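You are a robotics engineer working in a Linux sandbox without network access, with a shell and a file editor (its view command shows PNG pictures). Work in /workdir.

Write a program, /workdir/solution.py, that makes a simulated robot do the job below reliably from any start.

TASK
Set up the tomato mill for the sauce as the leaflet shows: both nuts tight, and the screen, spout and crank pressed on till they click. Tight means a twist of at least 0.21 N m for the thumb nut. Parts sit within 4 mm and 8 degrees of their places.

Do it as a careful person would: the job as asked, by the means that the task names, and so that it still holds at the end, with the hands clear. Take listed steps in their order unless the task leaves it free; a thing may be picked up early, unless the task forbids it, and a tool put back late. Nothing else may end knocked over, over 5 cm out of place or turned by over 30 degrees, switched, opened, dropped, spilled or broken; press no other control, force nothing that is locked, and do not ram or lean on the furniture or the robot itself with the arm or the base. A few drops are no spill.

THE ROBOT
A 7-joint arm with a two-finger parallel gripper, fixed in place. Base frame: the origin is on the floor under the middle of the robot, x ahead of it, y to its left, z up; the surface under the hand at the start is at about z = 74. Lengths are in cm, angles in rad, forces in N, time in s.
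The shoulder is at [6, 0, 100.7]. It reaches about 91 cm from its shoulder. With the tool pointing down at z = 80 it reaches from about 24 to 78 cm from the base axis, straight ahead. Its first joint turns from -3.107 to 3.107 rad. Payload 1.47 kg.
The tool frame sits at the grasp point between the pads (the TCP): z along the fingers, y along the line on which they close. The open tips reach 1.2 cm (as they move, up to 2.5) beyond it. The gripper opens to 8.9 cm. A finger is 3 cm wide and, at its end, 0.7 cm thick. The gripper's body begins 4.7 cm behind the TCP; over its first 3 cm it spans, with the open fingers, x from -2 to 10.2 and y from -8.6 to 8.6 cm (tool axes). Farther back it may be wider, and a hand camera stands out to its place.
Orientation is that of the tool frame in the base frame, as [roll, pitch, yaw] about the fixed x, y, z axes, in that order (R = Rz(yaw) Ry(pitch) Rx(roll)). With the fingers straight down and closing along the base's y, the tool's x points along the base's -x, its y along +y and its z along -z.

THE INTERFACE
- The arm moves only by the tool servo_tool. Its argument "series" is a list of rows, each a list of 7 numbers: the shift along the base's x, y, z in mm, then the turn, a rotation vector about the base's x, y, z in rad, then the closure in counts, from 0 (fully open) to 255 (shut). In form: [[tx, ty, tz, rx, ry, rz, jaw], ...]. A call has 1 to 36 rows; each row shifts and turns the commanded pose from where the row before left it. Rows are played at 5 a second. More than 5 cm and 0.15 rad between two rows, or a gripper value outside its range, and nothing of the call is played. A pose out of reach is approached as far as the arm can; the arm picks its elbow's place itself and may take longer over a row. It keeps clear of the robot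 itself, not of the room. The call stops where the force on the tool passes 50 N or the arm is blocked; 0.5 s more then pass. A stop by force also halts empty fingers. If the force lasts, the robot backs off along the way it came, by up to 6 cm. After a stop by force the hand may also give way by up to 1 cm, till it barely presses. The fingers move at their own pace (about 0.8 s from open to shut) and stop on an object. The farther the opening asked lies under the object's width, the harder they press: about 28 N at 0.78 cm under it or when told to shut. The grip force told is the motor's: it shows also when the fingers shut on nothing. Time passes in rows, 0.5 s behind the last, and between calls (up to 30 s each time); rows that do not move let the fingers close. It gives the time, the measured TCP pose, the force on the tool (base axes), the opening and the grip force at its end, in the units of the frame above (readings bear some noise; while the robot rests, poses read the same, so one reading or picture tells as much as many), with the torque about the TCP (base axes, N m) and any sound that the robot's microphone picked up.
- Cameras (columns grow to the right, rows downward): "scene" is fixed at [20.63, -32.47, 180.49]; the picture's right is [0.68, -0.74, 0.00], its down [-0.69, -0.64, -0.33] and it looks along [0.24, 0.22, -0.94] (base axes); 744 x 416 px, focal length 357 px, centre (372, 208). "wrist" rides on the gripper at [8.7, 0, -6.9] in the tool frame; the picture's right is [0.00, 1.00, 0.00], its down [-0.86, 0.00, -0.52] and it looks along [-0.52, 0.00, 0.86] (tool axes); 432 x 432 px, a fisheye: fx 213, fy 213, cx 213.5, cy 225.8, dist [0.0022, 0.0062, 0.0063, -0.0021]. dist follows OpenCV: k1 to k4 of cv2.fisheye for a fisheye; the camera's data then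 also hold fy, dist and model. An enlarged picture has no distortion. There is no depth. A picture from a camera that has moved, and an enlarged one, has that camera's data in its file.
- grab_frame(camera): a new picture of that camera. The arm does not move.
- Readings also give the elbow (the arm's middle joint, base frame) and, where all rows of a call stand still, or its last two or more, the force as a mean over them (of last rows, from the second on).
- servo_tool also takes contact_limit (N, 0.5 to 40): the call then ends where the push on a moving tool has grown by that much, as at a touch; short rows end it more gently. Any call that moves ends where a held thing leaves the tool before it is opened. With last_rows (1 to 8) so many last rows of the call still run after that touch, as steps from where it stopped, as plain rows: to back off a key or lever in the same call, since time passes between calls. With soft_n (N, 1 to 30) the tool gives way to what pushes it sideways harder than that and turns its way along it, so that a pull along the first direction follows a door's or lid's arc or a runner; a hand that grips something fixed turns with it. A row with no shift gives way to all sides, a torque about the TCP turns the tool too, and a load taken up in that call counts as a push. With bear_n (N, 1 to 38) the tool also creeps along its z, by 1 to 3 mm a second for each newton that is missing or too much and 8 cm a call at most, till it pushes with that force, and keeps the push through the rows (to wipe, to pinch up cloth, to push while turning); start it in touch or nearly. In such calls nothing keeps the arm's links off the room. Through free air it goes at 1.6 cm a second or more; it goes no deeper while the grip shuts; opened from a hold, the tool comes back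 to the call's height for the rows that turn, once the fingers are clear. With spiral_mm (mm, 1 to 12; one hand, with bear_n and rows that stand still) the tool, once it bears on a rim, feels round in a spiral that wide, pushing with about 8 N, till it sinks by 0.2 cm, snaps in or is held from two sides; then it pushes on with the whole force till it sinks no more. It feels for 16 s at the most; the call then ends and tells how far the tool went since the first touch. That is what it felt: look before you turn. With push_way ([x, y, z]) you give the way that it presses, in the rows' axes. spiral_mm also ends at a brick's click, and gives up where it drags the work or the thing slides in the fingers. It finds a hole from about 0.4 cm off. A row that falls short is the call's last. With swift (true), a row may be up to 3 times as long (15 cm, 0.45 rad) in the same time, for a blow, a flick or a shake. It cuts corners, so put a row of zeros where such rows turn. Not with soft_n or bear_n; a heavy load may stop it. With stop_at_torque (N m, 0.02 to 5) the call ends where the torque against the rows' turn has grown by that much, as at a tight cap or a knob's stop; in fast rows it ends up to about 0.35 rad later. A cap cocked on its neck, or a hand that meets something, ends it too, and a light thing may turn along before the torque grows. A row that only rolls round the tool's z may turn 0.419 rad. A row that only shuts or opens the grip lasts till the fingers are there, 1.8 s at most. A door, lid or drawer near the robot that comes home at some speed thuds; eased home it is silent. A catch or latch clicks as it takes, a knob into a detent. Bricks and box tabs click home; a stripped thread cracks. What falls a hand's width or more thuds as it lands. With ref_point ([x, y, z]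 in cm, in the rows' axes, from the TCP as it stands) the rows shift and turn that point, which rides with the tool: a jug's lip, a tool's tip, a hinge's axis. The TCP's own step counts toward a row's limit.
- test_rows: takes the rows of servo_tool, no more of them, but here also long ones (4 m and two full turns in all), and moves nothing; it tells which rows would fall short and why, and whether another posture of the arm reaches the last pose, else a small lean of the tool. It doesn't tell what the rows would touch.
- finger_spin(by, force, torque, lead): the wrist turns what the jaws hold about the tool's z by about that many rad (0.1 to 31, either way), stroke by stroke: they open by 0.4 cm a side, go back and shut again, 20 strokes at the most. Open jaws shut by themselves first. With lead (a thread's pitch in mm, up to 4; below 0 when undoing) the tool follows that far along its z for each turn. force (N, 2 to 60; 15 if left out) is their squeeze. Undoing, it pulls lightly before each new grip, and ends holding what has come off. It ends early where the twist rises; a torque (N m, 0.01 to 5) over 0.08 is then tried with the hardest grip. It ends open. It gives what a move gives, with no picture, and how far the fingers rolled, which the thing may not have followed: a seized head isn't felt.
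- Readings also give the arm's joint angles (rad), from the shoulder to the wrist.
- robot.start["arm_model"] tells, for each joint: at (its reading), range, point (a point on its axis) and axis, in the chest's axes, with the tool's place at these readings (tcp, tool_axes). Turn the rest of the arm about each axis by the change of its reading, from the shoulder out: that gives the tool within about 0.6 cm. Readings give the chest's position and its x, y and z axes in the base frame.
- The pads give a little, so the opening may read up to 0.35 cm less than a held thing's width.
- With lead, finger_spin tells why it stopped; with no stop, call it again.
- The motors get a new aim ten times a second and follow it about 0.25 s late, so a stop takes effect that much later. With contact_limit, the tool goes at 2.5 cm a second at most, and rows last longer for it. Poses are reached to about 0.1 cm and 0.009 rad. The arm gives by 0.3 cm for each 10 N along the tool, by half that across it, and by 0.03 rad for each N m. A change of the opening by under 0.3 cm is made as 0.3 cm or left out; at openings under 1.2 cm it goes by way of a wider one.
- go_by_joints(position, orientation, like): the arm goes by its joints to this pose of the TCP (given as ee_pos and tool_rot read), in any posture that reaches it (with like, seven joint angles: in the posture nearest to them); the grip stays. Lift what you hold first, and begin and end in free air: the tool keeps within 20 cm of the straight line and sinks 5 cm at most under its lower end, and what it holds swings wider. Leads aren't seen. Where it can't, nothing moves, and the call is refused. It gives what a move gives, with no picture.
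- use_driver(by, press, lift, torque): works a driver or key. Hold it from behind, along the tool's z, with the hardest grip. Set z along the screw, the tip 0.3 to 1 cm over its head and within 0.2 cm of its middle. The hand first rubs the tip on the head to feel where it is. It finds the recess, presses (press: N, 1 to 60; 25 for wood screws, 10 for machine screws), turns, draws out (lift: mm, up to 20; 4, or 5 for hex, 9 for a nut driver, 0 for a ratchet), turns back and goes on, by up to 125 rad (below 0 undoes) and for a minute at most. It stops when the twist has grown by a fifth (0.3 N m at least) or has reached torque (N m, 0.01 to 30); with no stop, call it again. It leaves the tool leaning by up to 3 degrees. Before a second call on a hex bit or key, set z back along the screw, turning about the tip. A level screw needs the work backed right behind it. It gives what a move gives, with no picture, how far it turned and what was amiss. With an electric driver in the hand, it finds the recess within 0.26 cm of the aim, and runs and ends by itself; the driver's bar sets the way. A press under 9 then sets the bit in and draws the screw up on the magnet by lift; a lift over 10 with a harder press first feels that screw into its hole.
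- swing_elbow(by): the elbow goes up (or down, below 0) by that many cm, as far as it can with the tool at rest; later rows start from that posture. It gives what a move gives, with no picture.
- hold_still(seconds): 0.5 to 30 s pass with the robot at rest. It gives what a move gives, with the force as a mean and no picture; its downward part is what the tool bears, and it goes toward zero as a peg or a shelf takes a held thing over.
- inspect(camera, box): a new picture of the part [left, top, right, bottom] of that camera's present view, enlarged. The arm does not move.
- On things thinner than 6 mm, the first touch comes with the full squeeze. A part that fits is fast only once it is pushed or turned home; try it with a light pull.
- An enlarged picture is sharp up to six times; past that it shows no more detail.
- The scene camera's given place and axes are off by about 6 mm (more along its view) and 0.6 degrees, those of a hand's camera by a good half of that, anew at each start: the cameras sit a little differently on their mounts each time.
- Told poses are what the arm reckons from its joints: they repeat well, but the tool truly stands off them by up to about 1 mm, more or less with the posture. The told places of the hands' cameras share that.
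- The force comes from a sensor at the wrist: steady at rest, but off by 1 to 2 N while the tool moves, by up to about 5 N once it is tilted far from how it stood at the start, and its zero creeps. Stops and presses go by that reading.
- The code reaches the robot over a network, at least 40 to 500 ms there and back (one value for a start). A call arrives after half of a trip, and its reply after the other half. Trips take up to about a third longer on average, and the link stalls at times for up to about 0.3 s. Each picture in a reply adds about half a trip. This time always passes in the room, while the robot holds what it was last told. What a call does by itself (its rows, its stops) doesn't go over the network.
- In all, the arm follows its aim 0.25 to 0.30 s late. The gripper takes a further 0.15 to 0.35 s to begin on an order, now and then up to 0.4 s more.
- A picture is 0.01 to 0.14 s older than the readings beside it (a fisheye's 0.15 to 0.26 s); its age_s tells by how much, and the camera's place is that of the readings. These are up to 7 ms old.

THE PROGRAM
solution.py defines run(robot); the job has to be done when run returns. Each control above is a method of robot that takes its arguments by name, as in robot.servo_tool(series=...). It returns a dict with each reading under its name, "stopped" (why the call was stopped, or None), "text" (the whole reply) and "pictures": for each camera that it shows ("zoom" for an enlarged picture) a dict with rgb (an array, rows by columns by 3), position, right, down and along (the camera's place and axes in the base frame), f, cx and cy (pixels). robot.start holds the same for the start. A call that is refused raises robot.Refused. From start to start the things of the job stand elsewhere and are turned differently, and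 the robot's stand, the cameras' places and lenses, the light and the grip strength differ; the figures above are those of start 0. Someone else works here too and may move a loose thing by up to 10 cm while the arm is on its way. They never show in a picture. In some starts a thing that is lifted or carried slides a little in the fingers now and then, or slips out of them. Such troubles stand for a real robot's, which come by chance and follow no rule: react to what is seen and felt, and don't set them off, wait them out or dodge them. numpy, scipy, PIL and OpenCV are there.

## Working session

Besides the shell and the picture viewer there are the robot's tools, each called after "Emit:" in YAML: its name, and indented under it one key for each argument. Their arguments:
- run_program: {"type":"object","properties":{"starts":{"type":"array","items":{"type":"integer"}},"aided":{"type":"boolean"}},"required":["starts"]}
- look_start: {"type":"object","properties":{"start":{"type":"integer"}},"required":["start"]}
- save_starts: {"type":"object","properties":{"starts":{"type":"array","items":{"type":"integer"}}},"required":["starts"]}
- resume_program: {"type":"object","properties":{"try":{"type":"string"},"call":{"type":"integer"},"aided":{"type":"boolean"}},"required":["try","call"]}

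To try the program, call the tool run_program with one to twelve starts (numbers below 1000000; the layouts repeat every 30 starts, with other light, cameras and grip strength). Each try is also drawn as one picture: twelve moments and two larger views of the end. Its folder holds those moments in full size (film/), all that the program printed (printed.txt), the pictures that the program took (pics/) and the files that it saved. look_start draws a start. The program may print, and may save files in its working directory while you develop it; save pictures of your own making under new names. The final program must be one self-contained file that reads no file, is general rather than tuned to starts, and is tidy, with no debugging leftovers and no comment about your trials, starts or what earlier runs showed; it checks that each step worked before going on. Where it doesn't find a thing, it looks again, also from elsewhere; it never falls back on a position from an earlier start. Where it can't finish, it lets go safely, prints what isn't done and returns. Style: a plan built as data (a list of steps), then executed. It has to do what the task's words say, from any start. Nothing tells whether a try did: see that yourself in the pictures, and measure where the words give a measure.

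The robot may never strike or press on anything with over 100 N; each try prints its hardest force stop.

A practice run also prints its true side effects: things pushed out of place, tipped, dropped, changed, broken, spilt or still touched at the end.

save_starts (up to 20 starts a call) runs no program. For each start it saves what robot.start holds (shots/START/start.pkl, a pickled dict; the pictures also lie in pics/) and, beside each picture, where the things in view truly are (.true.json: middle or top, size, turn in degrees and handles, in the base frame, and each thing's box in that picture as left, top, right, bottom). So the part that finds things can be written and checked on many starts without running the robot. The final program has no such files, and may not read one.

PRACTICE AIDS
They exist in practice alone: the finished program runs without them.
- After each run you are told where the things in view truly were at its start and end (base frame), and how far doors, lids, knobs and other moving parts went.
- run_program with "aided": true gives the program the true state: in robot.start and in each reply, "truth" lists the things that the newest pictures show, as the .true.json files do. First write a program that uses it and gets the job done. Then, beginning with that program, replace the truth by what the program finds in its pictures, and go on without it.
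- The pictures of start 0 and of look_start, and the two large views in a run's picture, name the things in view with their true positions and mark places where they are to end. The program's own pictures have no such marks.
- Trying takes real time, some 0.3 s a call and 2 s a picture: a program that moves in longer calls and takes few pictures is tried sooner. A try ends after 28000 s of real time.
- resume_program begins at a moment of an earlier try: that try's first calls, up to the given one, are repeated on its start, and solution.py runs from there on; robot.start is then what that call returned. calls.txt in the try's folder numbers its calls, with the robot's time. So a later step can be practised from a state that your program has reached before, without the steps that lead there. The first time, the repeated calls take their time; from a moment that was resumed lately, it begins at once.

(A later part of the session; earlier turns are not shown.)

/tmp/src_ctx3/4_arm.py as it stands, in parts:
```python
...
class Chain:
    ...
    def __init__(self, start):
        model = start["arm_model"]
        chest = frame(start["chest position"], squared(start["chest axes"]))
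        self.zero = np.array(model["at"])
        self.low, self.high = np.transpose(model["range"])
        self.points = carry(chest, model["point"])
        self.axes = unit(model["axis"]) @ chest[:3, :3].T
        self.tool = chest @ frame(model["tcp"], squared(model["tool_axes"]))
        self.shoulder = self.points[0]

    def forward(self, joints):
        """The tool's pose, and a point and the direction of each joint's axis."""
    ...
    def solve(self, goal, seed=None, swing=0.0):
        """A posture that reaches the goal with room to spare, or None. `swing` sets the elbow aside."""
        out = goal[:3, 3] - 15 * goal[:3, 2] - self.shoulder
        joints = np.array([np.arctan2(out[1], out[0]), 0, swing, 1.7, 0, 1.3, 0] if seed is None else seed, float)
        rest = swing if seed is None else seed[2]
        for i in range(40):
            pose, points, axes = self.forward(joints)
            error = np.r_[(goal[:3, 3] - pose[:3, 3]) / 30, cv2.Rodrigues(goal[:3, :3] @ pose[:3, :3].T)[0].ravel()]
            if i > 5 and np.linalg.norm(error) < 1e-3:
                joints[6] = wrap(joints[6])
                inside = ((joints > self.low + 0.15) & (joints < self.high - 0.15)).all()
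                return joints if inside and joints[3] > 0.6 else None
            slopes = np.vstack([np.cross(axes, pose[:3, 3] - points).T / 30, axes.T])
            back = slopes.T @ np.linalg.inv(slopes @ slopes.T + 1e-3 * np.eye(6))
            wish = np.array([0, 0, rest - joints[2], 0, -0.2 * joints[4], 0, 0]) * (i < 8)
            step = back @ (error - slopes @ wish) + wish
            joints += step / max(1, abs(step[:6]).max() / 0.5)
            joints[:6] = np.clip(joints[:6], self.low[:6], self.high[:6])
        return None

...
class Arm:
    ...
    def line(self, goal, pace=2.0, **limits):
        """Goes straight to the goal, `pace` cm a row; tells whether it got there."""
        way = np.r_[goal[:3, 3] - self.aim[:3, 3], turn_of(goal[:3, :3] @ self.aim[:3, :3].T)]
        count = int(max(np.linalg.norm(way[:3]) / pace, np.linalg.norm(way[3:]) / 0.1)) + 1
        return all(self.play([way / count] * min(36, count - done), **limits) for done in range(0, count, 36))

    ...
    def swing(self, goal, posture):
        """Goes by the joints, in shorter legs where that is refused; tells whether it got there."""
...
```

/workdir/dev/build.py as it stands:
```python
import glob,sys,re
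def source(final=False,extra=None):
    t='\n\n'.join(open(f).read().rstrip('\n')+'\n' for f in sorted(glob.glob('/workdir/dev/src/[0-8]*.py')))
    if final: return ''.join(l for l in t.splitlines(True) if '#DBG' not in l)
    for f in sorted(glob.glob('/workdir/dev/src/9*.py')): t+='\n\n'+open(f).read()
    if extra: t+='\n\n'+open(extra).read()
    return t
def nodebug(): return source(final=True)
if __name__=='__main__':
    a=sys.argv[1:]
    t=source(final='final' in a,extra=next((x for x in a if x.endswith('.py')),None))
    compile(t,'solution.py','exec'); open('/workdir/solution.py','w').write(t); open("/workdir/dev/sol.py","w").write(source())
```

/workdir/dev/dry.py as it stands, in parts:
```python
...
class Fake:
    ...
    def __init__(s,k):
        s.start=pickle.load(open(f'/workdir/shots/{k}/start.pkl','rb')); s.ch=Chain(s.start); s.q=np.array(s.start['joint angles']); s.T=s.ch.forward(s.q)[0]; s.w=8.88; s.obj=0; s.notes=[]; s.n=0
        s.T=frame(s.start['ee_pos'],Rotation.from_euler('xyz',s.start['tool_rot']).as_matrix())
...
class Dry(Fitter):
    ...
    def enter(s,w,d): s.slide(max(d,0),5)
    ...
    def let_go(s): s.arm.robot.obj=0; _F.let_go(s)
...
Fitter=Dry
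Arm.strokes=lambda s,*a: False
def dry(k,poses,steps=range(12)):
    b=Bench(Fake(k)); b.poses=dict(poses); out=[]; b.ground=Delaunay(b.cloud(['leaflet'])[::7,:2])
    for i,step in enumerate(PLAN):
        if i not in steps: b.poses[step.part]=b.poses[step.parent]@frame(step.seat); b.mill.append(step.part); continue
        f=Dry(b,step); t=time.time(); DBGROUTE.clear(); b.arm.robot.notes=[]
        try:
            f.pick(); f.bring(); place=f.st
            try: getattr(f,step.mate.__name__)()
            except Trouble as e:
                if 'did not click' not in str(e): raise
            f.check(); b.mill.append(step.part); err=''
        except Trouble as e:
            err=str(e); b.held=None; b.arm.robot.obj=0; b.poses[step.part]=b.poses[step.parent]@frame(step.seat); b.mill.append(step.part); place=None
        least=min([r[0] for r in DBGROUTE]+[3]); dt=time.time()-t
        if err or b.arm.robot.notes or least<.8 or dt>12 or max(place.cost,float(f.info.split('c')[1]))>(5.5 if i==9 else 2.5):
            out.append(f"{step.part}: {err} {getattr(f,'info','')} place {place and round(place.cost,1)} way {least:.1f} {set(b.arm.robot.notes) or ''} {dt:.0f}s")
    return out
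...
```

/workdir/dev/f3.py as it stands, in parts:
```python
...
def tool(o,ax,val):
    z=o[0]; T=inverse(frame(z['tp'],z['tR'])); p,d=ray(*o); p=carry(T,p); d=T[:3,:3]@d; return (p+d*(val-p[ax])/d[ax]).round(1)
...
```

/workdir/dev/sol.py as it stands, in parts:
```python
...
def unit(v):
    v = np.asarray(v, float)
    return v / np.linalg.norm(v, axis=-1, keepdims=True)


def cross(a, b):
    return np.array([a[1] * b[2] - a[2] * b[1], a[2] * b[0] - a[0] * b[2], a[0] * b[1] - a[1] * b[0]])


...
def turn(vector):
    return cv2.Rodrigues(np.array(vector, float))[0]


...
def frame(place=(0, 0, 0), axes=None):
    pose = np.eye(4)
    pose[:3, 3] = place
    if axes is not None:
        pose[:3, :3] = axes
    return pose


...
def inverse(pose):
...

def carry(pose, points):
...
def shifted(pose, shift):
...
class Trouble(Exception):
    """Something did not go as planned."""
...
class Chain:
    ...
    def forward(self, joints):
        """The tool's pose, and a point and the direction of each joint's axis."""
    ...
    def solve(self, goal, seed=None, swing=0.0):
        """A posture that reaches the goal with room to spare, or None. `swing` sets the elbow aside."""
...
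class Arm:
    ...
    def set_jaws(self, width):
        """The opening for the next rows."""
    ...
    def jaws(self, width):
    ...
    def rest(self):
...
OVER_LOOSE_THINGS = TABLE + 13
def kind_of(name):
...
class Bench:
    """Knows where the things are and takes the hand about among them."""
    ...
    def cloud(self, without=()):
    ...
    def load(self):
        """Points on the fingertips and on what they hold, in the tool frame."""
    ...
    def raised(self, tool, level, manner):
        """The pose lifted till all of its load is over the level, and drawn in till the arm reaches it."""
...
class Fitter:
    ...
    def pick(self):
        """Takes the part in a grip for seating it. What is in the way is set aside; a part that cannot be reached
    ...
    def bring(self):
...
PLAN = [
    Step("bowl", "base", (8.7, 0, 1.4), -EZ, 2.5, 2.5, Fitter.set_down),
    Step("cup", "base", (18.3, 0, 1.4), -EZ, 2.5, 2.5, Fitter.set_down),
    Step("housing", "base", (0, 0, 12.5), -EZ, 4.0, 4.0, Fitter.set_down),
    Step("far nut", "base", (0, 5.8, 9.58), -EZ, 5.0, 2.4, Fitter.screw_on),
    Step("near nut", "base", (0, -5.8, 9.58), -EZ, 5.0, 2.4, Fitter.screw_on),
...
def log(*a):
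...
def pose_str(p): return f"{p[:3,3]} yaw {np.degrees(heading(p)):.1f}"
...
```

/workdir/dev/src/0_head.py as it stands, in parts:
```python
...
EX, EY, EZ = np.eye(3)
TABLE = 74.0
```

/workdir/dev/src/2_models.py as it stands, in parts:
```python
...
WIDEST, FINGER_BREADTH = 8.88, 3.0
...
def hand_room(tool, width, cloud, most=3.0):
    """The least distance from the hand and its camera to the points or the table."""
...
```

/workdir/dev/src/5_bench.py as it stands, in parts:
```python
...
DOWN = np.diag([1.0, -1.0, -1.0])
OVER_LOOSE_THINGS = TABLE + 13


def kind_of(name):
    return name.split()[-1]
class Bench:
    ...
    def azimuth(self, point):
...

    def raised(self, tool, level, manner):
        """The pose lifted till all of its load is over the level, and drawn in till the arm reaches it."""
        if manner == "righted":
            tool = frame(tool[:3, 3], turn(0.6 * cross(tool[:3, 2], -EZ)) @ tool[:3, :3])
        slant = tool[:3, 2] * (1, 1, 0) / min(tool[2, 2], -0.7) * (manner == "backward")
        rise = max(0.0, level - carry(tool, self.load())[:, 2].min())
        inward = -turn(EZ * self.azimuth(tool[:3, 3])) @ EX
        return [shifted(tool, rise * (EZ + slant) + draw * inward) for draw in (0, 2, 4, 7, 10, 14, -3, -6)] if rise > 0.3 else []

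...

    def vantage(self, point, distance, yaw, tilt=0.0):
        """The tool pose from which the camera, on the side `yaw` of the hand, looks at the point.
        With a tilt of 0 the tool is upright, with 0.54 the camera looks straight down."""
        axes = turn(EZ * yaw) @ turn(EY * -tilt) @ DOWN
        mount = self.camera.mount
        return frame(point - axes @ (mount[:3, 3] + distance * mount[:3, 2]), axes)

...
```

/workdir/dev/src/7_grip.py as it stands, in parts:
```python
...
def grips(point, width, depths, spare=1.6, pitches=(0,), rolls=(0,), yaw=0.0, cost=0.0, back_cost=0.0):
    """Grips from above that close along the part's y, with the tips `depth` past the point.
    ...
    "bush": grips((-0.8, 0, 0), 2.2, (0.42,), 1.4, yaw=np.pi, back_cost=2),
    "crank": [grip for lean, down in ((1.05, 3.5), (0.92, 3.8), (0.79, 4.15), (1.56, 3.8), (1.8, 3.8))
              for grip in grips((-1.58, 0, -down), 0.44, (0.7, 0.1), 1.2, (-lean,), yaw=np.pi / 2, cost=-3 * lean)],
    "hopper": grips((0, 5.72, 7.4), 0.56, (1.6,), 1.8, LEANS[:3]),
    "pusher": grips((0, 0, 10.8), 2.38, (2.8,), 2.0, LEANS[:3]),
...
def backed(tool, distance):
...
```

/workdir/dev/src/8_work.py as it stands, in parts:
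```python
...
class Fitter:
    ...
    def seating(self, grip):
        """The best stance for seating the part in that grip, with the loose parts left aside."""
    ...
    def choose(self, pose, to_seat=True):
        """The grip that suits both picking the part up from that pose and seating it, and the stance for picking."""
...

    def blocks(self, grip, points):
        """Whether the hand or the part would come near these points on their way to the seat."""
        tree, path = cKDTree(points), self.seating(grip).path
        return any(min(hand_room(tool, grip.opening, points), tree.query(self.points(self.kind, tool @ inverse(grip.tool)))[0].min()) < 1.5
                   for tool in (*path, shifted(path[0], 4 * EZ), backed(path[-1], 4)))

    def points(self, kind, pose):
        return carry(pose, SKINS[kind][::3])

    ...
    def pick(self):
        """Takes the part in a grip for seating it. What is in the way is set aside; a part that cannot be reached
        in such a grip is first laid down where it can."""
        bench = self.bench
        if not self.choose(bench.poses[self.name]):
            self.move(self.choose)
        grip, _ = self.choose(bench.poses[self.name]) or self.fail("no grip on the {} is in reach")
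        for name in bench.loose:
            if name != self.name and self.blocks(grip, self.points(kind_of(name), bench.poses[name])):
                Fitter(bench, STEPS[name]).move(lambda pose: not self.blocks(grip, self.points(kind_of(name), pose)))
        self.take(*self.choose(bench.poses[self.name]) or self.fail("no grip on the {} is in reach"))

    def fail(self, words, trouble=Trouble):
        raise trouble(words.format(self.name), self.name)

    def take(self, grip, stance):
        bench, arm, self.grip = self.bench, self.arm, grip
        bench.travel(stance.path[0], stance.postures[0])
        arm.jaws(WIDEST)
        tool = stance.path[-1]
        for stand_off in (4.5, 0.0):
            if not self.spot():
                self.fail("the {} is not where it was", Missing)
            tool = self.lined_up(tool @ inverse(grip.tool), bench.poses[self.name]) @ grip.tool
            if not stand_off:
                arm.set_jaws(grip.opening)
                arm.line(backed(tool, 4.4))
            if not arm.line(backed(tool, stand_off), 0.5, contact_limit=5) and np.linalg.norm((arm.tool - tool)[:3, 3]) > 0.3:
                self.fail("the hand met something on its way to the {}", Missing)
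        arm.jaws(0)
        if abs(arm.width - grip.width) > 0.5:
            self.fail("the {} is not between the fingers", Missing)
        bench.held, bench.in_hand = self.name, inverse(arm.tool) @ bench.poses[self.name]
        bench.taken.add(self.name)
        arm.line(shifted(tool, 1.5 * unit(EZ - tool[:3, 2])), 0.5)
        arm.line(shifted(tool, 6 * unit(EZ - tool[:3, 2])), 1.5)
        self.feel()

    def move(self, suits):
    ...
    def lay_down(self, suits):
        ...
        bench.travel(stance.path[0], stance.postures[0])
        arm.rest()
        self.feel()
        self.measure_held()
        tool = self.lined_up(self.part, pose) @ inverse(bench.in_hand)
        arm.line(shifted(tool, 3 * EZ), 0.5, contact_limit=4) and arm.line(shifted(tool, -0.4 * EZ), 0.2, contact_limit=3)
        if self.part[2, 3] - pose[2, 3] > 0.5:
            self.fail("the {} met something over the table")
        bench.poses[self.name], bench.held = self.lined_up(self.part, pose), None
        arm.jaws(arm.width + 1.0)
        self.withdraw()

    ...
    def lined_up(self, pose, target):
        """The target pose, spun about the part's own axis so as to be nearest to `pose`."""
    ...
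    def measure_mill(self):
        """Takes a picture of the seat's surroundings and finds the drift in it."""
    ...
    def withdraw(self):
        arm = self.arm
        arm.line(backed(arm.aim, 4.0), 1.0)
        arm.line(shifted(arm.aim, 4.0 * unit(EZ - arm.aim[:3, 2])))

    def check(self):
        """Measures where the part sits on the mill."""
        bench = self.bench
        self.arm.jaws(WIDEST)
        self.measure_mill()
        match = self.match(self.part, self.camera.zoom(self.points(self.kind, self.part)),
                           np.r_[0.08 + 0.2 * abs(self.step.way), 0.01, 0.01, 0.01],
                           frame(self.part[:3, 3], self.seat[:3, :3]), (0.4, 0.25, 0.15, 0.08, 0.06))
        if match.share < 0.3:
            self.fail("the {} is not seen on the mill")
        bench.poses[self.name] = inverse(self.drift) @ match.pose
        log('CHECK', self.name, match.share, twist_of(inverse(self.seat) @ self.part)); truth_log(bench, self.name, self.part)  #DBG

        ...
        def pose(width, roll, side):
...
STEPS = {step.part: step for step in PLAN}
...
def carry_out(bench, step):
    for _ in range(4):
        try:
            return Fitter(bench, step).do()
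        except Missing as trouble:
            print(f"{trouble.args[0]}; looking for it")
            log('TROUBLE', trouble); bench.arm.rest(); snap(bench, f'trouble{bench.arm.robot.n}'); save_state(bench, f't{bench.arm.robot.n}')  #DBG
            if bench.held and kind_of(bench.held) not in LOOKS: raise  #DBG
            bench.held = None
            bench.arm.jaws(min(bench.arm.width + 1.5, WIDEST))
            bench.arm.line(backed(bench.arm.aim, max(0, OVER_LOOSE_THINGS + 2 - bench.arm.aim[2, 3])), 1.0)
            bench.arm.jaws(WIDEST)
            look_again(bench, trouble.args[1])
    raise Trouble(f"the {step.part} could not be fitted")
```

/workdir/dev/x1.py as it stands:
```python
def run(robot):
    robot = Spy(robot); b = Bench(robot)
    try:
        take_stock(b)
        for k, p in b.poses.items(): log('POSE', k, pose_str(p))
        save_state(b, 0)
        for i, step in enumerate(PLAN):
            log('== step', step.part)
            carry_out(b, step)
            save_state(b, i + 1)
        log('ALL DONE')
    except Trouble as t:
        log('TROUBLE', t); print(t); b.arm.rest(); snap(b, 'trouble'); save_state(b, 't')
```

```bash
cd /workdir/dev; pgrep -af dry.py
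cat > c9.py <<'EOF'
exec(open('/workdir/dev/dry.py').read().split("if __name__")[0])
L=pickle.load(open('layouts.pkl','rb'))
for k in (10,):
    b=Bench(Fake(k)); b.poses=dict(L[k]); b.ground=Delaunay(b.cloud(['leaflet'])[::7,:2])
    for step in PLAN[:9]: b.poses[step.part]=b.poses[step.parent]@frame(step.seat); b.mill.append(step.part)
    f=Dry(b,PLAN[9]); f.pick(); f.bring(); print(k,'seat',b.arm.joints,b.arm.robot.notes,b.arm.tool[:3,3]); f.enter(.8,.1); f.let_go(); print('  out',b.arm.joints,b.arm.robot.notes,b.arm.tool[:3,3], b.arm.chain.forward(b.arm.joints)[0][:3,3])
    ch=b.arm.chain
    for m in ('straight','backward','righted'):
        print(m,[ch.solve(p,b.arm.joints) is not None for p in b.raised(b.arm.tool,OVER_LOOSE_THINGS+6,m)])
print(Fake(0).start['arm_model'])
EOF
python3 c9.py
```

```text
10 seat [ 0.45  0.31  0.06  2.85  0.24 -0.94 -0.02] [] [47.69 16.67 83.77]
  out [ 0.34  0.12  0.04  3.    0.12 -0.9  -0.01] ['unreach'] [43.7  12.55 89.77] [45.41 13.02 86.19]
straight [False, False, False, False, False, False, True, True]
backward [False, False, False, False, False, False, False, False]
righted [True, True, True, True, True, False, True, True]
{'at': [0.98821, -0.33859, -0.3379, 1.9895, -0.111, 1.47376, -2.46266], 'range': [[-3.05433, 3.05433], [-2.02458, 2.05949], [-3.05433, 3.05433], [-0.05236, 3.15905], [-3.05433, 3.05433], [-1.65806, 3.10669], [-3.05433, 3.05433]], 'point': [[6.0, 0.0, 0.0], [6.0, 0.0, 0.0], [0.64, -8.13, 27.64], [4.67, -5.18, 29.28], [32.32, 16.03, 33.62], [32.32, 16.03, 33.62], [38.23, 20.8, 23.92]], 'axis': [[0.0, 0.0, 1.0], [-0.835, 0.5502, 0.0], [-0.1828, -0.2774, 0.9432], [-0.6158, 0.7802, 0.1101], [0.7745, 0.625, -0.0972], [-0.628, 0.7782, -0.0002], [-0.0001, -0.0004, -1.0]], 'slides': [False, False, False, False, False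, False, False], 'tcp': [38.23, 20.79, 8.94], 'tool_axes': [[-1.0, -0.0001, 0.0001], [-0.0001, 1.0, -0.0004], [-0.0001, -0.0004, -1.0]]}
```

```bash
cd /workdir/dev; python3 - <<'EOF'
p='src/4_arm.py'; t=open(p).read()
t=t.replace('''        self.shoulder = self.points[0]

''','''        self.shoulder, elbow, wrist, flange = self.points[[1, 3, 5, 6]]
        self.hand = (self.tool[:3, 3] - wrist) @ self.axes[6]
        self.reach = np.linalg.norm([elbow - self.shoulder, wrist - elbow, cross(flange - wrist, self.axes[6])], axis=1).sum()

''')
t=t.replace('''        out = goal[:3, 3] - 15 * goal[:3, 2] - self.shoulder
''','''        out = goal[:3, 3] - self.hand * goal[:3, 2] - self.shoulder
        if np.linalg.norm(out) > self.reach:
            return None
''')
open(p,'w').write(t)
p='src/7_grip.py'; t=open(p).read()
a=t.index('    "crank": [grip'); b=t.index('    "hopper": grips')
t=t[:a]+'''    "crank": [grip for lean, down, depths in ((1.05, 3.5, (0.7, 0.1)), (0.92, 3.8, (0.7, 0.0)), (0.79, 4.15, (0.7,)),
                                              (1.56, 3.8, (0.5,)), (1.8, 3.8, (0.3,)))
              for grip in grips((-1.58, 0, -down), 0.44, depths, 1.2, (-lean,), yaw=np.pi / 2, cost=-3 * lean)],
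'''+t[b:]
open(p,'w').write(t)
p='src/8_work.py'; t=open(p).read()
a=t.index('        bench = self.bench\n        if not self.choose(bench.poses'); b=t.index('    def fail(self')
t=t[:a]+'''        bench = self.bench
        for _ in range(4):
            choice = self.choose(bench.poses[self.name])
            if not choice:
                self.move(self.choose)
                continue
            blockers = [name for name in bench.loose if name != self.name and self.blocks(choice[0], name, bench.poses[name])]
            if not blockers:
                return self.take(*choice)
            Fitter(bench, STEPS[blockers[0]]).move(lambda pose: not self.blocks(choice[0], blockers[0], pose, 3.0))
        self.fail("the way for the {} cannot be cleared")

'''+t[b:]
a=t.index('    def blocks(self'); b=t.index('    def points(self')
t=t[:a]+'''    def blocks(self, grip, name, pose, room=1.2):
        """Whether the hand or the part, on their way to the seat, would come near that other thing in that pose."""
        points, path = self.points(kind_of(name), pose), self.seating(grip).path
        tree = cKDTree(points)
        return any(hand_room(tool, grip.opening, points) < room
                   or tree.query(self.points(self.kind, tool @ inverse(grip.tool)))[0].min() < room
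                   for tool in (*path, shifted(path[0], 4 * EZ), backed(path[-1], 4)))

'''+t[b:]
t=t.replace('''        arm.line(shifted(arm.aim, 4.0 * unit(EZ - arm.aim[:3, 2])))
''','''        if arm.chain.solve(backed(arm.aim, 4.0), arm.joints) is not None:
            arm.line(backed(arm.aim, 4.0))
''')
open(p,'w').write(t)
t=open('dry.py').read()
t=t.replace("s.q=np.array(s.start['joint angles']);","s.ch.low=s.ch.low-.1; s.ch.high=s.ch.high+.1; s.q=np.array(s.start['joint angles']);")
t=t.replace("err=str(e); b.held=None;","err=str(e); b.held=None; b.arm.swing(b.arm.chain.forward(Q0)[0],Q0);").replace("def dry(","Q0=np.array([.3,-.3,0,1.9,0,1.4,0])\ndef dry(")
open('dry.py','w').write(t)
EOF
python3 build.py x1.py; cat > dryall <<'EOF'
#!/bin/bash
cd /workdir/dev; export OMP_NUM_THREADS=1
timeout 1500 python3 dry.py "$1[0::2]" > /tmp/d0.txt 2>&1 &
timeout 1500 python3 dry.py "$1[1::2]" > /tmp/d1.txt 2>&1; wait
cat /tmp/d0.txt /tmp/d1.txt | sort -n | awk 'NF>2' | cut -c1-330
EOF
chmod +x dryall; time ./dryall "range(30)"
```

```text
0 23s crank:  lean 0.64 c2.9 place 3.8 way 0.6  5s | pusher:  lean 0.00 c0.3 place 0.0 way 0.2  2s
3 31s crank:  lean 0.64 c2.9 place 3.8 way 0.7 {'parked pusher [-23.  -4.]'} 5s
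4 37s near nut:  lean 0.20 c1.8 place 1.0 way 1.2  15s | crank:  lean 0.51 c2.5 place 4.8 way 1.9 {'parked pusher [  9. -11.]', 'parked crank [-19.  -8.]'} 4s
5 22s crank:  lean 0.64 c2.9 place 3.8 way 0.6  4s
6 32s worm:  lean 0.42 c2.6 place 0.9 way 2.0  6s | crank:  lean 0.51 c2.3 place 4.8 way 0.8 {'parked pusher [  8. -13.]'} 6s
9 22s spout:  lean 0.36 c2.6 place 0.6 way 1.8  4s
10 22s crank: no clear way for the hand lean 0.64 c3.0 place None way 0.4  5s
14 32s near nut:  lean 0.40 c1.5 place 1.8 way 1.7  13s | crank:  lean 0.51 c2.5 place 4.9 way 1.4 {'parked crank [-11.  -6.]'} 1s
16 21s crank: no clear way for the hand lean 0.64 c2.9 place None way 0.4  4s
17 27s crank:  lean 0.51 c2.5 place 4.8 way 1.9 {'parked crank [-10.  -9.]'} 1s
18 22s crank:  lean 0.51 c2.5 place 5.2 way 1.7 {'parked crank [-13. -12.]'} 1s
19 20s crank:  lean 0.51 c2.5 place 4.8 way 1.9 {'parked crank [-15.  -8.]'} 1s
24 22s crank:  lean 0.51 c2.3 place 4.9 way 0.5  3s
25 18s crank:  lean 0.51 c2.5 place 4.9 way 2.0 {'parked crank [-15. -12.]'} 1s
26 21s bush:  lean 0.00 c0.9 place 1.8 way 1.4 {'parked pusher [-19.  -2.]'} 2s | crank:  lean 0.51 c2.5 place 4.9 way 1.2 {'parked pusher [-14.   6.]', 'parked crank [-33.   4.]'} 3s | pusher:  lean 0.00 c0.3 place 0.0 way 0.8  2s
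27 19s crank:  lean 0.51 c2.5 place 5.0 way 1.8 {'parked crank [-17.  -2.]'} 1s
29 20s crank:  lean 0.64 c3.0 place 3.8 way 0.6  3s
real	6m11.417s
user	11m33.463s
sys	0m7.790s
```

```bash
cd /workdir/dev; cat > c9.py <<'EOF'
src=open('/workdir/dev/dry.py').read().split("if __name__")[0]
exec(src)
L=pickle.load(open('layouts.pkl','rb'))
def prof(b,goal,post):
    cloud=b.cloud([b.held]); load=b.load(); tree=cKDTree(cloud); back=inverse(b.poses['base'])
    print('from',carry(back,b.arm.tool[:3,3]),back[:3,:3]@b.arm.tool[:3,2],back[:3,:3]@b.arm.tool[:3,0],b.arm.joints,'to',carry(back,goal[:3,3]),back[:3,:3]@goal[:3,0],post)
    for m in ('straight','backward','righted'):
      for lv in (1,6,11):
        ws=[(p,b.arm.chain.solve(p,b.arm.joints)) for p in b.raised(b.arm.tool,OVER_LOOSE_THINGS+lv,m)]; ws=[w for w in ws if w[1] is not None][:1]
        if not ws: print(m,lv,'none'); continue
        r=[]
        for a,c in ((b.arm.joints,ws[0][1]),(ws[0][1],post)):
            for q in np.linspace(a,c,7):
                T=b.arm.chain.forward(q)[0]; r.append(f'{hand_room(T,b.arm.width,cloud):.1f}/{tree.query(carry(T,load))[0].min():.1f}')
        print(m,lv,carry(back,ws[0][0][:3,3]),' '.join(r))
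_t=Bench.travel
def travel(b,goal,post):
    n=len(DBGROUTE); keep=(b.arm.tool,b.arm.joints)
    try: _t(b,goal,post)
    finally:
        if DBGROUTE[n][0]<.5:
            now=(b.arm.tool,b.arm.joints); b.arm.tool,b.arm.joints=keep; prof(b,goal,post); b.arm.tool,b.arm.joints=now
Bench.travel=travel
print(dry(10,L[10],[9])); print(dry(0,L[0],[10,11]))
EOF
python3 c9.py
```

```text
from [-9.88 -4.58 12.19] [ 0.    0.8  -0.61] [0.   0.61 0.8 ] [ 0.34  0.12  0.05  3.    0.12 -0.9  -0.01] to [-11.22   0.    21.28] [0. 1. 0.] [ 0.46  0.02 -0.    2.07 -0.27  1.12  0.31]
straight 1 [-10.02  -1.59  15.46] 0.7/2.0 0.1/1.3 -0.2/0.6 -0.2/0.2 -0.2/0.3 -0.3/0.3 -0.3/0.3 -0.3/0.3 -0.4/2.9 0.5/5.2 1.6/5.9 2.0/5.1 1.8/3.7 3.0/5.3
straight 6 [-10.02  -1.59  20.46] 0.7/2.0 0.1/0.8 0.4/0.3 0.8/1.0 1.5/2.3 2.7/3.8 3.0/5.3 3.0/5.3 2.6/4.9 2.8/5.7 3.0/6.1 2.7/5.4 3.0/4.4 3.0/5.3
straight 11 [-9.88 -4.58 25.46] 0.7/2.0 0.6/0.8 1.6/1.8 3.0/3.9 3.0/6.1 3.0/8.4 3.0/10.0 3.0/10.0 3.0/9.0 3.0/7.9 3.0/7.1 3.0/6.2 3.0/5.4 3.0/5.3
backward 1 [-10.16  -2.3   15.46] 0.7/2.0 0.2/1.4 0.0/0.8 -0.1/0.3 -0.0/0.1 0.0/0.1 0.1/0.4 0.1/0.4 -0.5/2.9 0.3/5.2 1.5/6.0 2.0/5.2 1.8/3.7 3.0/5.3
backward 6 none
backward 11 none
righted 1 [-9.88 -4.58 16.17] 0.7/2.0 0.1/1.2 -0.3/0.8 -0.3/0.8 -0.4/0.7 0.2/1.2 1.9/2.7 1.9/2.7 1.5/2.1 1.7/2.2 2.3/2.6 3.0/3.2 3.0/4.0 3.0/5.3
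righted 6 [-9.88 -4.58 21.17] 0.7/2.0 -0.2/0.7 -0.3/0.3 -0.3/0.4 1.0/1.1 3.0/3.4 3.0/6.2 3.0/6.2 3.0/5.8 3.0/5.5 3.0/5.3 3.0/5.2 3.0/5.1 3.0/5.3
righted 11 [-9.88 -4.58 26.17] 0.7/2.0 -0.2/0.2 -0.3/0.3 0.4/1.5 3.0/4.0 3.0/7.1 3.0/10.3 3.0/10.3 3.0/9.9 3.0/9.0 3.0/8.0 3.0/7.1 3.0/6.1 3.0/5.3
['crank: no clear way for the hand lean 0.64 c3.0 place None way 0.4  5s']
from [ 5.53 -1.48 32.57] [ 0. -0. -1.] [0.26 0.97 0.  ] [-0.02 -0.03  0.    1.79  0.    1.38 -0.02] to [ 10.72 -10.75  17.49] [0.5  0.86 0.  ] [-0.2  -0.16  0.    2.37  0.    0.93  0.06]
straight 1 none
straight 6 none
straight 11 none
backward 1 none
backward 6 none
backward 11 none
righted 1 none
righted 6 none
righted 11 none
['pusher:  lean 0.00 c0.3 place 0.0 way 0.2  2s']
```

```bash
cd /workdir/dev; python3 - <<'EOF'
p='src/5_bench.py'; t=open(p).read()
a=t.index('    def raised(self'); b=t.index('    def vantage(')
t=t[:a]+'''    def raised(self, tool, level):
        """Poses over this one with all of the load above the level, the plainest first."""
        sideways, leaning = turn(EZ * self.azimuth(tool[:3, 3])), tool[2, 2] > -0.98
        for righting in (0.0, 0.6)[:1 + leaning]:
            pose = frame(tool[:3, 3], turn(righting * cross(tool[:3, 2], -EZ)) @ tool[:3, :3])
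            rise = max(0.0, level - carry(pose, self.load())[:, 2].min())
            slant = rise * tool[:3, 2] * (1, 1, 0) / min(tool[2, 2], -0.7)
            for shift in [np.zeros(3)] + [slant] * leaning + [sideways @ (x, y, 0) for x, y in DETOURS]:
                yield shifted(pose, shift + rise * EZ)

    def route(self, goal, posture):
        """Postures that lead to the goal, over raised waypoints where the direct way is not clear."""
        arm, cloud, load = self.arm, self.cloud([self.held]), self.load()
        tree = cKDTree(cloud)

        def room(tool):
            return min(hand_room(tool, arm.width, cloud), tree.query(carry(tool, load), distance_upper_bound=3)[0].min())

        ends, end_rooms = np.array([arm.tool[:3, 3], goal[:3, 3]]), np.array([room(arm.tool), room(goal)])

        def clear(first, last, care):
            for joints in np.linspace(first, last, int(abs(last - first).max() / 0.06) + 4)[1:-1]:
                tool = arm.chain.forward(joints)[0]
                off = tool[:3, 3] - ends
                floor = OVER_LOOSE_THINGS - 4 + 2 * care - 2 * max(0.0, 8 - np.hypot(*off.T[:2]).min())
                wanted = min(2.0, *(0.8 * end_rooms + 0.15 * np.linalg.norm(off, axis=1)))
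                if carry(tool, load)[:, 2].min() < floor or room(tool) < min(wanted, care * wanted):
                    return False
            return True

        def way_out(tool, joints, level, care):
            if carry(tool, load)[:, 2].min() > level - 0.3:
                return joints
            others = (arm.chain.solve(pose, joints) for pose in self.raised(tool, level))
            return next((other for other in others
                         if other is not None and abs(other[6] - joints[6]) < 1.5 and clear(joints, other, care)), None)

        for care, level in product((1.0, 0.4), (0, *(OVER_LOOSE_THINGS + np.arange(1, 32, 5)))):
            first, last = way_out(arm.tool, arm.joints, level, care), way_out(goal, posture, level, care)
            if first is not None and last is not None and clear(first, last, care):
                DBGROUTE.append((care, level))  #DBG
                return [first, last, posture]
        raise Trouble("there is no clear way for the hand")

    def travel(self, goal, posture):
        arm = self.arm
        route = [arm.joints, *self.route(goal, posture)]
        stops = [joints for first, last in zip(route, route[1:]) if last is not first
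                 for joints in np.linspace(first, last, int((abs(last - first) / LONGEST_SWING).max()) + 2)[1:]]
        for joints in stops:
            if not arm.swing(goal if joints is stops[-1] else arm.chain.forward(joints)[0], joints):
                raise Trouble(f"the arm was stopped on its way: {arm.reply['stopped']}")

'''+t[b:]
t=t.replace('''OVER_LOOSE_THINGS = TABLE + 13
''','''OVER_LOOSE_THINGS = TABLE + 13
LONGEST_SWING = np.array([1.2] * 6 + [3.0])
DETOURS = [(-2, 0), (-4, 0), (-7, 0), (0, 5), (0, -5), (3, 0), (-4, 9), (-4, -9), (-10, 0), (6, 0), (2, 12), (2, -12), (-14, 0)]
''')
open(p,'w').write(t)
p='src/8_work.py'; t=open(p).read()
t=t.replace('''        bench.travel(stance.path[0], stance.postures[0])
        arm.jaws(WIDEST)
        tool = stance.path[-1]
''','''        arm.jaws(WIDEST if min(hand_room(tool, WIDEST, bench.cloud()) for tool in stance.path[:2]) > 1.5 else grip.opening)
        bench.travel(stance.path[0], stance.postures[0])
        arm.rest()
        tool = stance.path[-1]
''')
t=t.replace('''            if not stand_off:
                arm.set_jaws(grip.opening)
                arm.line(backed(tool, 4.4))
''','''            if not stand_off:
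                arm.jaws(grip.opening)
''')
open(p,'w').write(t)
EOF
python3 build.py x1.py; sed -i 's/least<.8/least<1/' dry.py; time ./dryall "range(30)"
```

```text
    f.pick(); f.bring(); place=f.st
    f.pick(); f.bring(); place=f.st
    t=time.time(); o=dry(k,L[k]); print(k,f'{time.time()-t:.0f}s',' | '.join(o),flush=True)
    t=time.time(); o=dry(k,L[k]); print(k,f'{time.time()-t:.0f}s',' | '.join(o),flush=True)
  File "/workdir/dev/dry.py", line 48, in dry
  File "/workdir/dev/dry.py", line 48, in dry
  File "/workdir/dev/dry.py", line 62, in <module>
  File "/workdir/dev/dry.py", line 62, in <module>
  File "<string>", line 1403, in bring
  File "<string>", line 1403, in bring
  File "<string>", line 886, in raised
  File "<string>", line 886, in raised
  File "<string>", line 912, in <genexpr>
  File "<string>", line 912, in <genexpr>
  File "<string>", line 913, in <genexpr>
  File "<string>", line 913, in <genexpr>
  File "<string>", line 913, in way_out
  File "<string>", line 913, in way_out
  File "<string>", line 917, in route
  File "<string>", line 917, in route
  File "<string>", line 925, in travel
  File "<string>", line 925, in travel
Traceback (most recent call last):
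Traceback (most recent call last):
TypeError: can't multiply sequence by non-int of type 'numpy.bool'
TypeError: can't multiply sequence by non-int of type 'numpy.bool'
real	0m1.359s
user	0m2.488s
sys	0m0.114s
```

```bash
cd /workdir/dev; sed -i 's/tool\[2, 2\] > -0.98$/bool(tool[2, 2] > -0.98)/' src/5_bench.py; python3 build.py x1.py; time ./dryall "range(30)"
```

```text
3 27s crank:  lean 0.64 c2.9 place 3.8 way 0.4 {'parked pusher [-23.  -4.]'} 4s
4 32s near nut:  lean 0.20 c1.8 place 1.0 way 1.0  13s | crank:  lean 0.51 c2.5 place 4.8 way 1.0 {'parked crank [-19.  -8.]', 'parked pusher [  9. -11.]'} 3s
6 25s worm:  lean 0.42 c2.6 place 0.9 way 1.0  5s | crank:  lean 0.51 c2.3 place 4.8 way 0.4 {'parked pusher [  8. -13.]'} 3s
9 19s spout:  lean 0.36 c2.6 place 0.6 way 1.0  3s
12 20s crank:  lean 0.51 c2.3 place 4.8 way 0.4  2s
14 28s crank:  lean 0.51 c2.5 place 4.9 way 1.0 {'parked crank [-11.  -6.]'} 1s
17 23s crank:  lean 0.51 c2.5 place 4.8 way 1.0 {'parked crank [-10.  -9.]'} 1s
18 21s crank:  lean 0.51 c2.5 place 5.2 way 1.0 {'parked crank [-13. -12.]'} 1s
19 17s crank:  lean 0.51 c2.5 place 4.8 way 1.0 {'parked crank [-15.  -8.]'} 1s
23 22s crank:  lean 0.64 c2.9 place 3.8 way 0.4  2s
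24 20s crank:  lean 0.51 c2.3 place 4.9 way 0.4  2s
25 16s crank:  lean 0.51 c2.5 place 4.9 way 1.0 {'parked crank [-15. -12.]'} 1s
26 20s bush:  lean 0.00 c0.9 place 1.8 way 1.0 {'parked pusher [-19.  -2.]'} 2s | crank:  lean 0.51 c2.5 place 4.9 way 1.0 {'parked pusher [-14.   6.]', 'parked crank [-33.   4.]'} 3s
27 17s crank:  lean 0.51 c2.5 place 5.0 way 1.0 {'parked crank [-17.  -2.]'} 1s
real	5m13.844s
user	9m53.909s
sys	0m3.701s
```

```bash
cd /workdir/dev; python3 - <<'EOF'
p='src/5_bench.py'; t=open(p).read()
t=t.replace('''    def raised(self''','''    def open_up(self, least, tools=()):
        """Opens the fingers, for a freer view, as far as there is room here and in those poses."""
        cloud, widths = self.cloud(), [width for width in (WIDEST, 7.0, 5.0) if width > least]
        self.arm.jaws(next((width for width in widths if min(hand_room(tool, width, cloud) for tool in (self.arm.tool, *tools)) > 1.2), least))

    def raised(self''')
open(p,'w').write(t)
p='src/8_work.py'; t=open(p).read()
t=t.replace("        arm.jaws(WIDEST if min(hand_room(tool, WIDEST, bench.cloud()) for tool in stance.path[:2]) > 1.5 else grip.opening)\n","        bench.open_up(grip.opening, stance.path[:2])\n")
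t=t.replace("        self.arm.jaws(WIDEST)\n        self.measure_mill()","        bench.open_up(self.arm.width)\n        self.measure_mill()")
t=t.replace("            bench.arm.jaws(WIDEST)\n            look_again","            bench.open_up(bench.arm.width)\n            look_again")
t=t.replace('''        bench.poses[self.name], bench.held = self.lined_up(self.part, pose), None
''','''        bench.poses[self.name], bench.held = self.lined_up(self.part, pose), None
        log('PARKED', self.name, pose_str(pose))  #DBG
''')
open(p,'w').write(t)
EOF
python3 build.py x1.py; ./dryall "[4,26]"; cat > sumry <<'EOF'
#!/bin/bash
# one compact line set per run
for d in "$@"; do echo "## $d"; /workdir/dev/lg $d/log.txt | grep -E "CHECK|TWIST.*True|REFUSED|TROUBLE|heard: (pop|thud|crack)|PARKED|ALL DONE|spiral" | sed -E 's/CHECK ([a-z ]+) ([0-9.]{4})[0-9]* /\1 \2 /; s/TWIST \[.* ([0-9.]+)\] True/tw \1/; s/.*(#[0-9]+) .*spiral.*/\1 spiral/; s/-?0\.( |\])/0\1/g' | cut -c1-150 | tr '\n' ';'; echo; done
EOF
chmod +x sumry; ./sumry ../runs/030_start5
```

```text
4 31s near nut:  lean 0.20 c1.8 place 1.0 way 1.0  13s | crank:  lean 0.51 c2.5 place 4.8 way 1.0 {'parked pusher [  9. -11.]', 'parked crank [-19.  -8.]'} 3s
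26 21s bush:  lean 0.00 c0.9 place 1.8 way 1.0 {'parked pusher [-19.  -2.]'} 2s | crank:  lean 0.51 c2.5 place 4.9 way 1.0 {'parked crank [-33.   4.]', 'parked pusher [-14.   6.]'} 3s
## ../runs/030_start5
bowl 0.91 [0.17 0.04 -0.07 0.01 0 1.58];cup 0.84 [0.01 0.05 -0.02 0 -0.01 0.52];#129 spiral;housing 0.71 [-0.11 -0.17 0 0.01 -0.01 0.01];tw 0.43;far nut 0.77 [-0.06 -0.05 0.07 0.01 0 0];#223 spiral;tw 0.39;near nut 0.61 [-0.12 -0.01 0.07 0 0 0];worm 0.76 [0.03 -0.01 -0.1 1.98 0 0];screen 0.79 [-0.03 0 -0.01 -0.01 0 0];spout 0.75 [0.05 0 0.09 0 0 0];bush 0.74 [-0.08 -0.03 0.01 -0.11 0.01 0];crank 0.55 [0 -0.02 0.06 0.02 0.01 0];hopper 0.84 [0 0.01 -0.04 0.01 0 2.09];pusher 0.47 [0.03 -0.01 -0.03 0 0 -1.31];ALL DONE;
```

Emit:
run_program:
  starts: [2,3,4,6,26,18]
  aided: true

```text
start 2: the program ran to its end; ended at 1214 s after 522 calls; force stops 0; side effects: none; picture: runs/032_start2/film.png
truly, at the start (base frame, cm): mill housing middle [51.8, 40.6, 78.3], turned -60.0 degrees; mill worm middle [71.2, -22.7, 79.0], turned -20.0 degrees; spacer bush middle [33.1, 26.2, 77.0], turned -89.0 degrees; hopper middle [47.3, -33.3, 77.7], turned -67.0 degrees; tomato pusher middle [57.6, 24.8, 79.4], turned -46.0 degrees; pulp bowl middle [42.4, -14.9, 76.5], turned -82.0 degrees; skin cup middle [38.9, 15.4, 76.5], turned -167.0 degrees; thumb nut middle [46.3, -2.7, 75.0], turned -150.0 degrees; thumb nut middle [29.6, 16.4, 75.0], turned 72.0 degrees; cone screen middle [61.6, -20.7, 79.1], turned 81.0 degrees; skin spout middle [65.2, -32.1, 79.0], turned 96.0 degrees; mill crank middle [31.1, 34.6, 77.1], turned 14.0 degrees; crank rest middle [31.6, 32.3, 75.2], turned -76.0 degrees
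truly, at the end (base frame, cm): mill housing middle [52.7, 13.0, 87.4], turned 59.0 degrees; hopper middle [53.1, 11.9, 94.0], turned -21.0 degrees; tomato pusher middle [53.1, 12.0, 95.1], turned -76.0 degrees; pulp bowl middle [55.3, 3.6, 77.9], turned -52.0 degrees; skin cup middle [57.8, -5.7, 77.9], turned 136.0 degrees; thumb nut middle [58.5, 13.4, 84.7], turned -137.0 degrees; thumb nut middle [47.3, 10.4, 84.7], turned -126.0 degrees; cone screen middle [55.4, 3.3, 86.6], turned 16.0 degrees; skin spout middle [57.3, -3.6, 86.6], turned -172.0 degrees; mill crank middle [49.9, 23.5, 83.1], turned -129.0 degrees; leaflet middle [83.6, 12.4, 87.3], turned -76.0 degrees; crank rest middle [31.6, 32.3, 75.2], turned -76.0 degrees
the cup is not where it was; looking for it

start 3: the program ran to its end; ended at 1112 s after 521 calls; force stops 0; side effects: none; picture: runs/032_start3/film.png
truly, at the start (base frame, cm): mill housing middle [25.0, 57.2, 78.3], turned -27.0 degrees; mill worm middle [78.8, 35.3, 79.0], turned 40.0 degrees; spacer bush middle [8.2, 43.8, 77.0], turned -22.0 degrees; hopper middle [68.9, 3.3, 77.7], turned -26.0 degrees; tomato pusher middle [24.9, 34.2, 79.4], turned -83.0 degrees; pulp bowl middle [54.0, 12.7, 76.5], turned -30.0 degrees; skin cup middle [34.8, 20.6, 76.5], turned -164.0 degrees; thumb nut middle [44.4, 25.0, 75.0], turned -58.0 degrees; thumb nut middle [42.9, 14.1, 75.0], turned -51.0 degrees; cone screen middle [72.2, 28.1, 79.1], turned 140.0 degrees; skin spout middle [83.9, 25.4, 79.0], turned 156.0 degrees; mill crank middle [-0.3, 45.2, 77.1], turned 81.0 degrees
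truly, at the end (base frame, cm): mill housing middle [38.1, 41.5, 87.4], turned 110.0 degrees; hopper middle [39.1, 40.9, 94.0], turned 18.0 degrees; tomato pusher middle [39.2, 41.0, 95.1], turned -9.0 degrees; pulp bowl middle [46.6, 36.6, 77.9], turned -14.0 degrees; skin cup middle [55.0, 31.8, 77.9], turned 166.0 degrees; thumb nut middle [41.9, 45.9, 84.7], turned -24.0 degrees; cone screen middle [46.9, 36.5, 86.6], turned 61.0 degrees; skin spout middle [53.0, 33.0, 86.6], turned -120.0 degrees; mill crank middle [28.6, 46.9, 83.1], turned -95.0 degrees; leaflet middle [60.7, 63.2, 87.3], turned -32.0 degrees

start 4: the program ran to its end; ended at 1223 s after 575 calls; force stops 0; side effects: mill pusher is still touched; picture: runs/032_start4/film.png
truly, at the start (base frame, cm): mill housing middle [19.5, 65.8, 78.3], turned -56.0 degrees; mill worm middle [71.2, 42.2, 79.0], turned 32.0 degrees; spacer bush middle [6.5, 51.9, 77.0], turned -23.0 degrees; hopper middle [64.0, 14.7, 77.7], turned -30.0 degrees; tomato pusher middle [25.1, 40.9, 79.4], turned -163.0 degrees; pulp bowl middle [48.3, 24.1, 76.5], turned -32.0 degrees; skin cup middle [35.3, 32.0, 76.5], turned 66.0 degrees; thumb nut middle [17.1, 44.9, 75.0], turned -100.0 degrees; thumb nut middle [26.3, 50.5, 75.0], turned 48.0 degrees; cone screen middle [63.8, 35.9, 79.1], turned 133.0 degrees; skin spout middle [75.0, 31.7, 79.0], turned 148.0 degrees; mill crank middle [-1.9, 53.5, 77.1], turned 79.0 degrees
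truly, at the end (base frame, cm): mill housing middle [33.1, 51.5, 87.4], turned 116.0 degrees; mill worm middle [35.6, 50.0, 86.5], turned 58.0 degrees; hopper middle [34.1, 51.0, 94.0], turned 1.0 degrees; tomato pusher middle [34.2, 51.0, 103.4], turned -176.0 degrees; pulp bowl middle [41.5, 46.6, 77.9], turned -16.0 degrees; skin cup middle [50.0, 41.8, 77.9], turned 21.0 degrees; thumb nut middle [36.9, 55.9, 84.7], turned -122.0 degrees; thumb nut middle [31.1, 45.8, 84.7], turned 139.0 degrees; cone screen middle [41.9, 46.5, 86.6], turned 61.0 degrees; skin spout middle [48.1, 43.0, 86.6], turned -120.0 degrees; mill crank middle [23.6, 56.9, 83.1], turned -85.0 degrees; leaflet middle [53.9, 73.5, 87.3], turned -37.0 degrees
('the pusher is not seen in the hand', 'pusher')

start 6: the program ran to its end; ended at 1133 s after 526 calls; force stops 0; side effects: none; picture: runs/032_start6/film.png
truly, at the start (base frame, cm): mill housing middle [67.9, -23.2, 78.3], turned -102.0 degrees; mill worm middle [34.0, -76.8, 79.0], turned -69.0 degrees; spacer bush middle [50.0, -21.1, 77.0], turned -106.0 degrees; hopper middle [9.3, -67.9, 77.7], turned -117.0 degrees; tomato pusher middle [48.9, -27.6, 79.4], turned -95.0 degrees; pulp bowl middle [13.7, -52.2, 76.5], turned 15.0 degrees; skin cup middle [30.3, -40.8, 76.5], turned -141.0 degrees; thumb nut middle [39.2, -11.3, 75.0], turned -173.0 degrees; thumb nut middle [34.6, -30.0, 75.0], turned -62.0 degrees; cone screen middle [29.2, -68.4, 79.1], turned 32.0 degrees; skin spout middle [23.0, -78.6, 79.0], turned 48.0 degrees; mill crank middle [50.6, -12.5, 77.1], turned -3.0 degrees
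truly, at the end (base frame, cm): mill housing middle [46.4, -38.0, 87.4], turned -31.0 degrees; spacer bush middle [49.3, -32.9, 86.5], turned -168.0 degrees; hopper middle [45.9, -39.0, 94.0], turned -87.0 degrees; tomato pusher middle [46.0, -39.0, 95.1], turned -96.0 degrees; pulp bowl middle [41.6, -46.6, 77.9], turned 47.0 degrees; skin cup middle [36.8, -55.0, 77.9], turned 174.0 degrees; thumb nut middle [40.8, -36.1, 84.7], turned -9.0 degrees; thumb nut middle [50.9, -41.9, 84.7], turned -23.0 degrees; cone screen middle [41.4, -46.8, 86.6], turned -29.0 degrees; skin spout middle [37.9, -53.0, 86.6], turned 150.0 degrees; mill crank middle [51.8, -28.6, 83.1], turned -163.0 degrees; leaflet middle [68.3, -60.3, 87.3], turned -121.0 degrees; crank rest middle [50.4, -14.9, 75.2], turned -93.0 degrees

start 26: the program ran to its end; ended at 1116 s after 576 calls; force stops 0; side effects: none; picture: runs/032_start26/film.png
truly, at the start (base frame, cm): mill housing middle [26.7, 65.1, 78.3], turned -28.0 degrees; mill worm middle [77.1, 29.6, 79.0], turned 25.0 degrees; spacer bush middle [18.0, 34.5, 77.0], turned -60.0 degrees; hopper middle [68.2, 4.6, 77.7], turned -22.0 degrees; tomato pusher middle [29.9, 47.5, 79.4], turned 90.0 degrees; pulp bowl middle [43.0, 19.0, 76.5], turned 8.0 degrees; skin cup middle [31.1, 31.9, 76.5], turned -3.0 degrees; thumb nut middle [33.6, 21.7, 75.0], turned -47.0 degrees; thumb nut middle [9.9, 60.5, 75.0], turned 66.0 degrees; cone screen middle [68.9, 24.3, 79.1], turned 126.0 degrees; skin spout middle [79.5, 18.7, 79.0], turned 141.0 degrees; mill crank middle [12.2, 40.9, 77.1], turned 42.0 degrees
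truly, at the end (base frame, cm): mill housing middle [38.1, 41.5, 87.4], turned 108.0 degrees; hopper middle [39.1, 40.9, 94.0], turned 24.0 degrees; tomato pusher middle [39.1, 41.0, 95.1], turned 30.0 degrees; pulp bowl middle [46.5, 36.6, 77.9], turned 8.0 degrees; skin cup middle [54.9, 31.8, 77.9], turned -63.0 degrees; thumb nut middle [41.9, 45.9, 84.7], turned -56.0 degrees; thumb nut middle [36.1, 35.8, 84.7], turned -147.0 degrees; cone screen middle [46.9, 36.5, 86.6], turned 61.0 degrees; skin spout middle [53.1, 33.0, 86.6], turned -120.0 degrees; mill crank middle [28.6, 46.8, 83.1], turned -82.0 degrees; leaflet middle [59.5, 63.0, 87.3], turned -35.0 degrees; crank rest middle [13.8, 39.1, 75.2], turned -48.0 degrees

start 18: the program ran to its end; ended at 999 s after 483 calls; force stops 0; side effects: none; picture: runs/032_start18/film.png
truly, at the start (base frame, cm): mill housing middle [47.3, 52.4, 78.3], turned -37.0 degrees; mill worm middle [77.4, 2.0, 79.0], turned -10.0 degrees; spacer bush middle [36.5, 58.8, 77.0], turned -57.0 degrees; hopper middle [48.4, -11.7, 77.7], turned -67.0 degrees; tomato pusher middle [39.1, 23.7, 79.4], turned 110.0 degrees; pulp bowl middle [42.2, 6.4, 76.5], turned -68.0 degrees; skin cup middle [35.6, 33.2, 76.5], turned -126.0 degrees; thumb nut middle [34.5, 19.5, 75.0], turned 155.0 degrees; thumb nut middle [53.6, 45.2, 75.0], turned -169.0 degrees; cone screen middle [67.6, 2.3, 79.1], turned 91.0 degrees; skin spout middle [73.2, -8.4, 79.0], turned 106.0 degrees; mill crank middle [30.4, 64.9, 77.1], turned 45.0 degrees
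truly, at the end (base frame, cm): mill housing middle [52.7, 34.2, 87.4], turned 23.0 degrees; mill worm middle [53.8, 30.0, 86.6], turned 16.0 degrees; spacer bush middle [51.1, 39.9, 86.5], turned 27.0 degrees; hopper middle [48.4, -11.7, 77.7], turned -67.0 degrees; tomato pusher middle [39.1, 23.7, 79.4], turned 110.0 degrees; pulp bowl middle [55.3, 24.7, 77.9], turned -52.0 degrees; skin cup middle [57.7, 15.5, 77.9], turned -95.0 degrees; thumb nut middle [58.5, 34.7, 84.7], turned 179.0 degrees; thumb nut middle [47.3, 31.6, 84.7], turned -110.0 degrees; cone screen middle [55.3, 24.4, 86.6], turned 16.0 degrees; skin spout middle [57.2, 17.6, 86.6], turned 19.0 degrees; mill crank middle [57.6, 43.2, 75.2], turned -9.0 degrees; crank rest middle [32.1, 63.2, 75.2], turned -45.0 degrees; leaflet middle [84.5, 34.5, 87.3], turned -75.0 degrees
('the crank did not click', 'crank')
```

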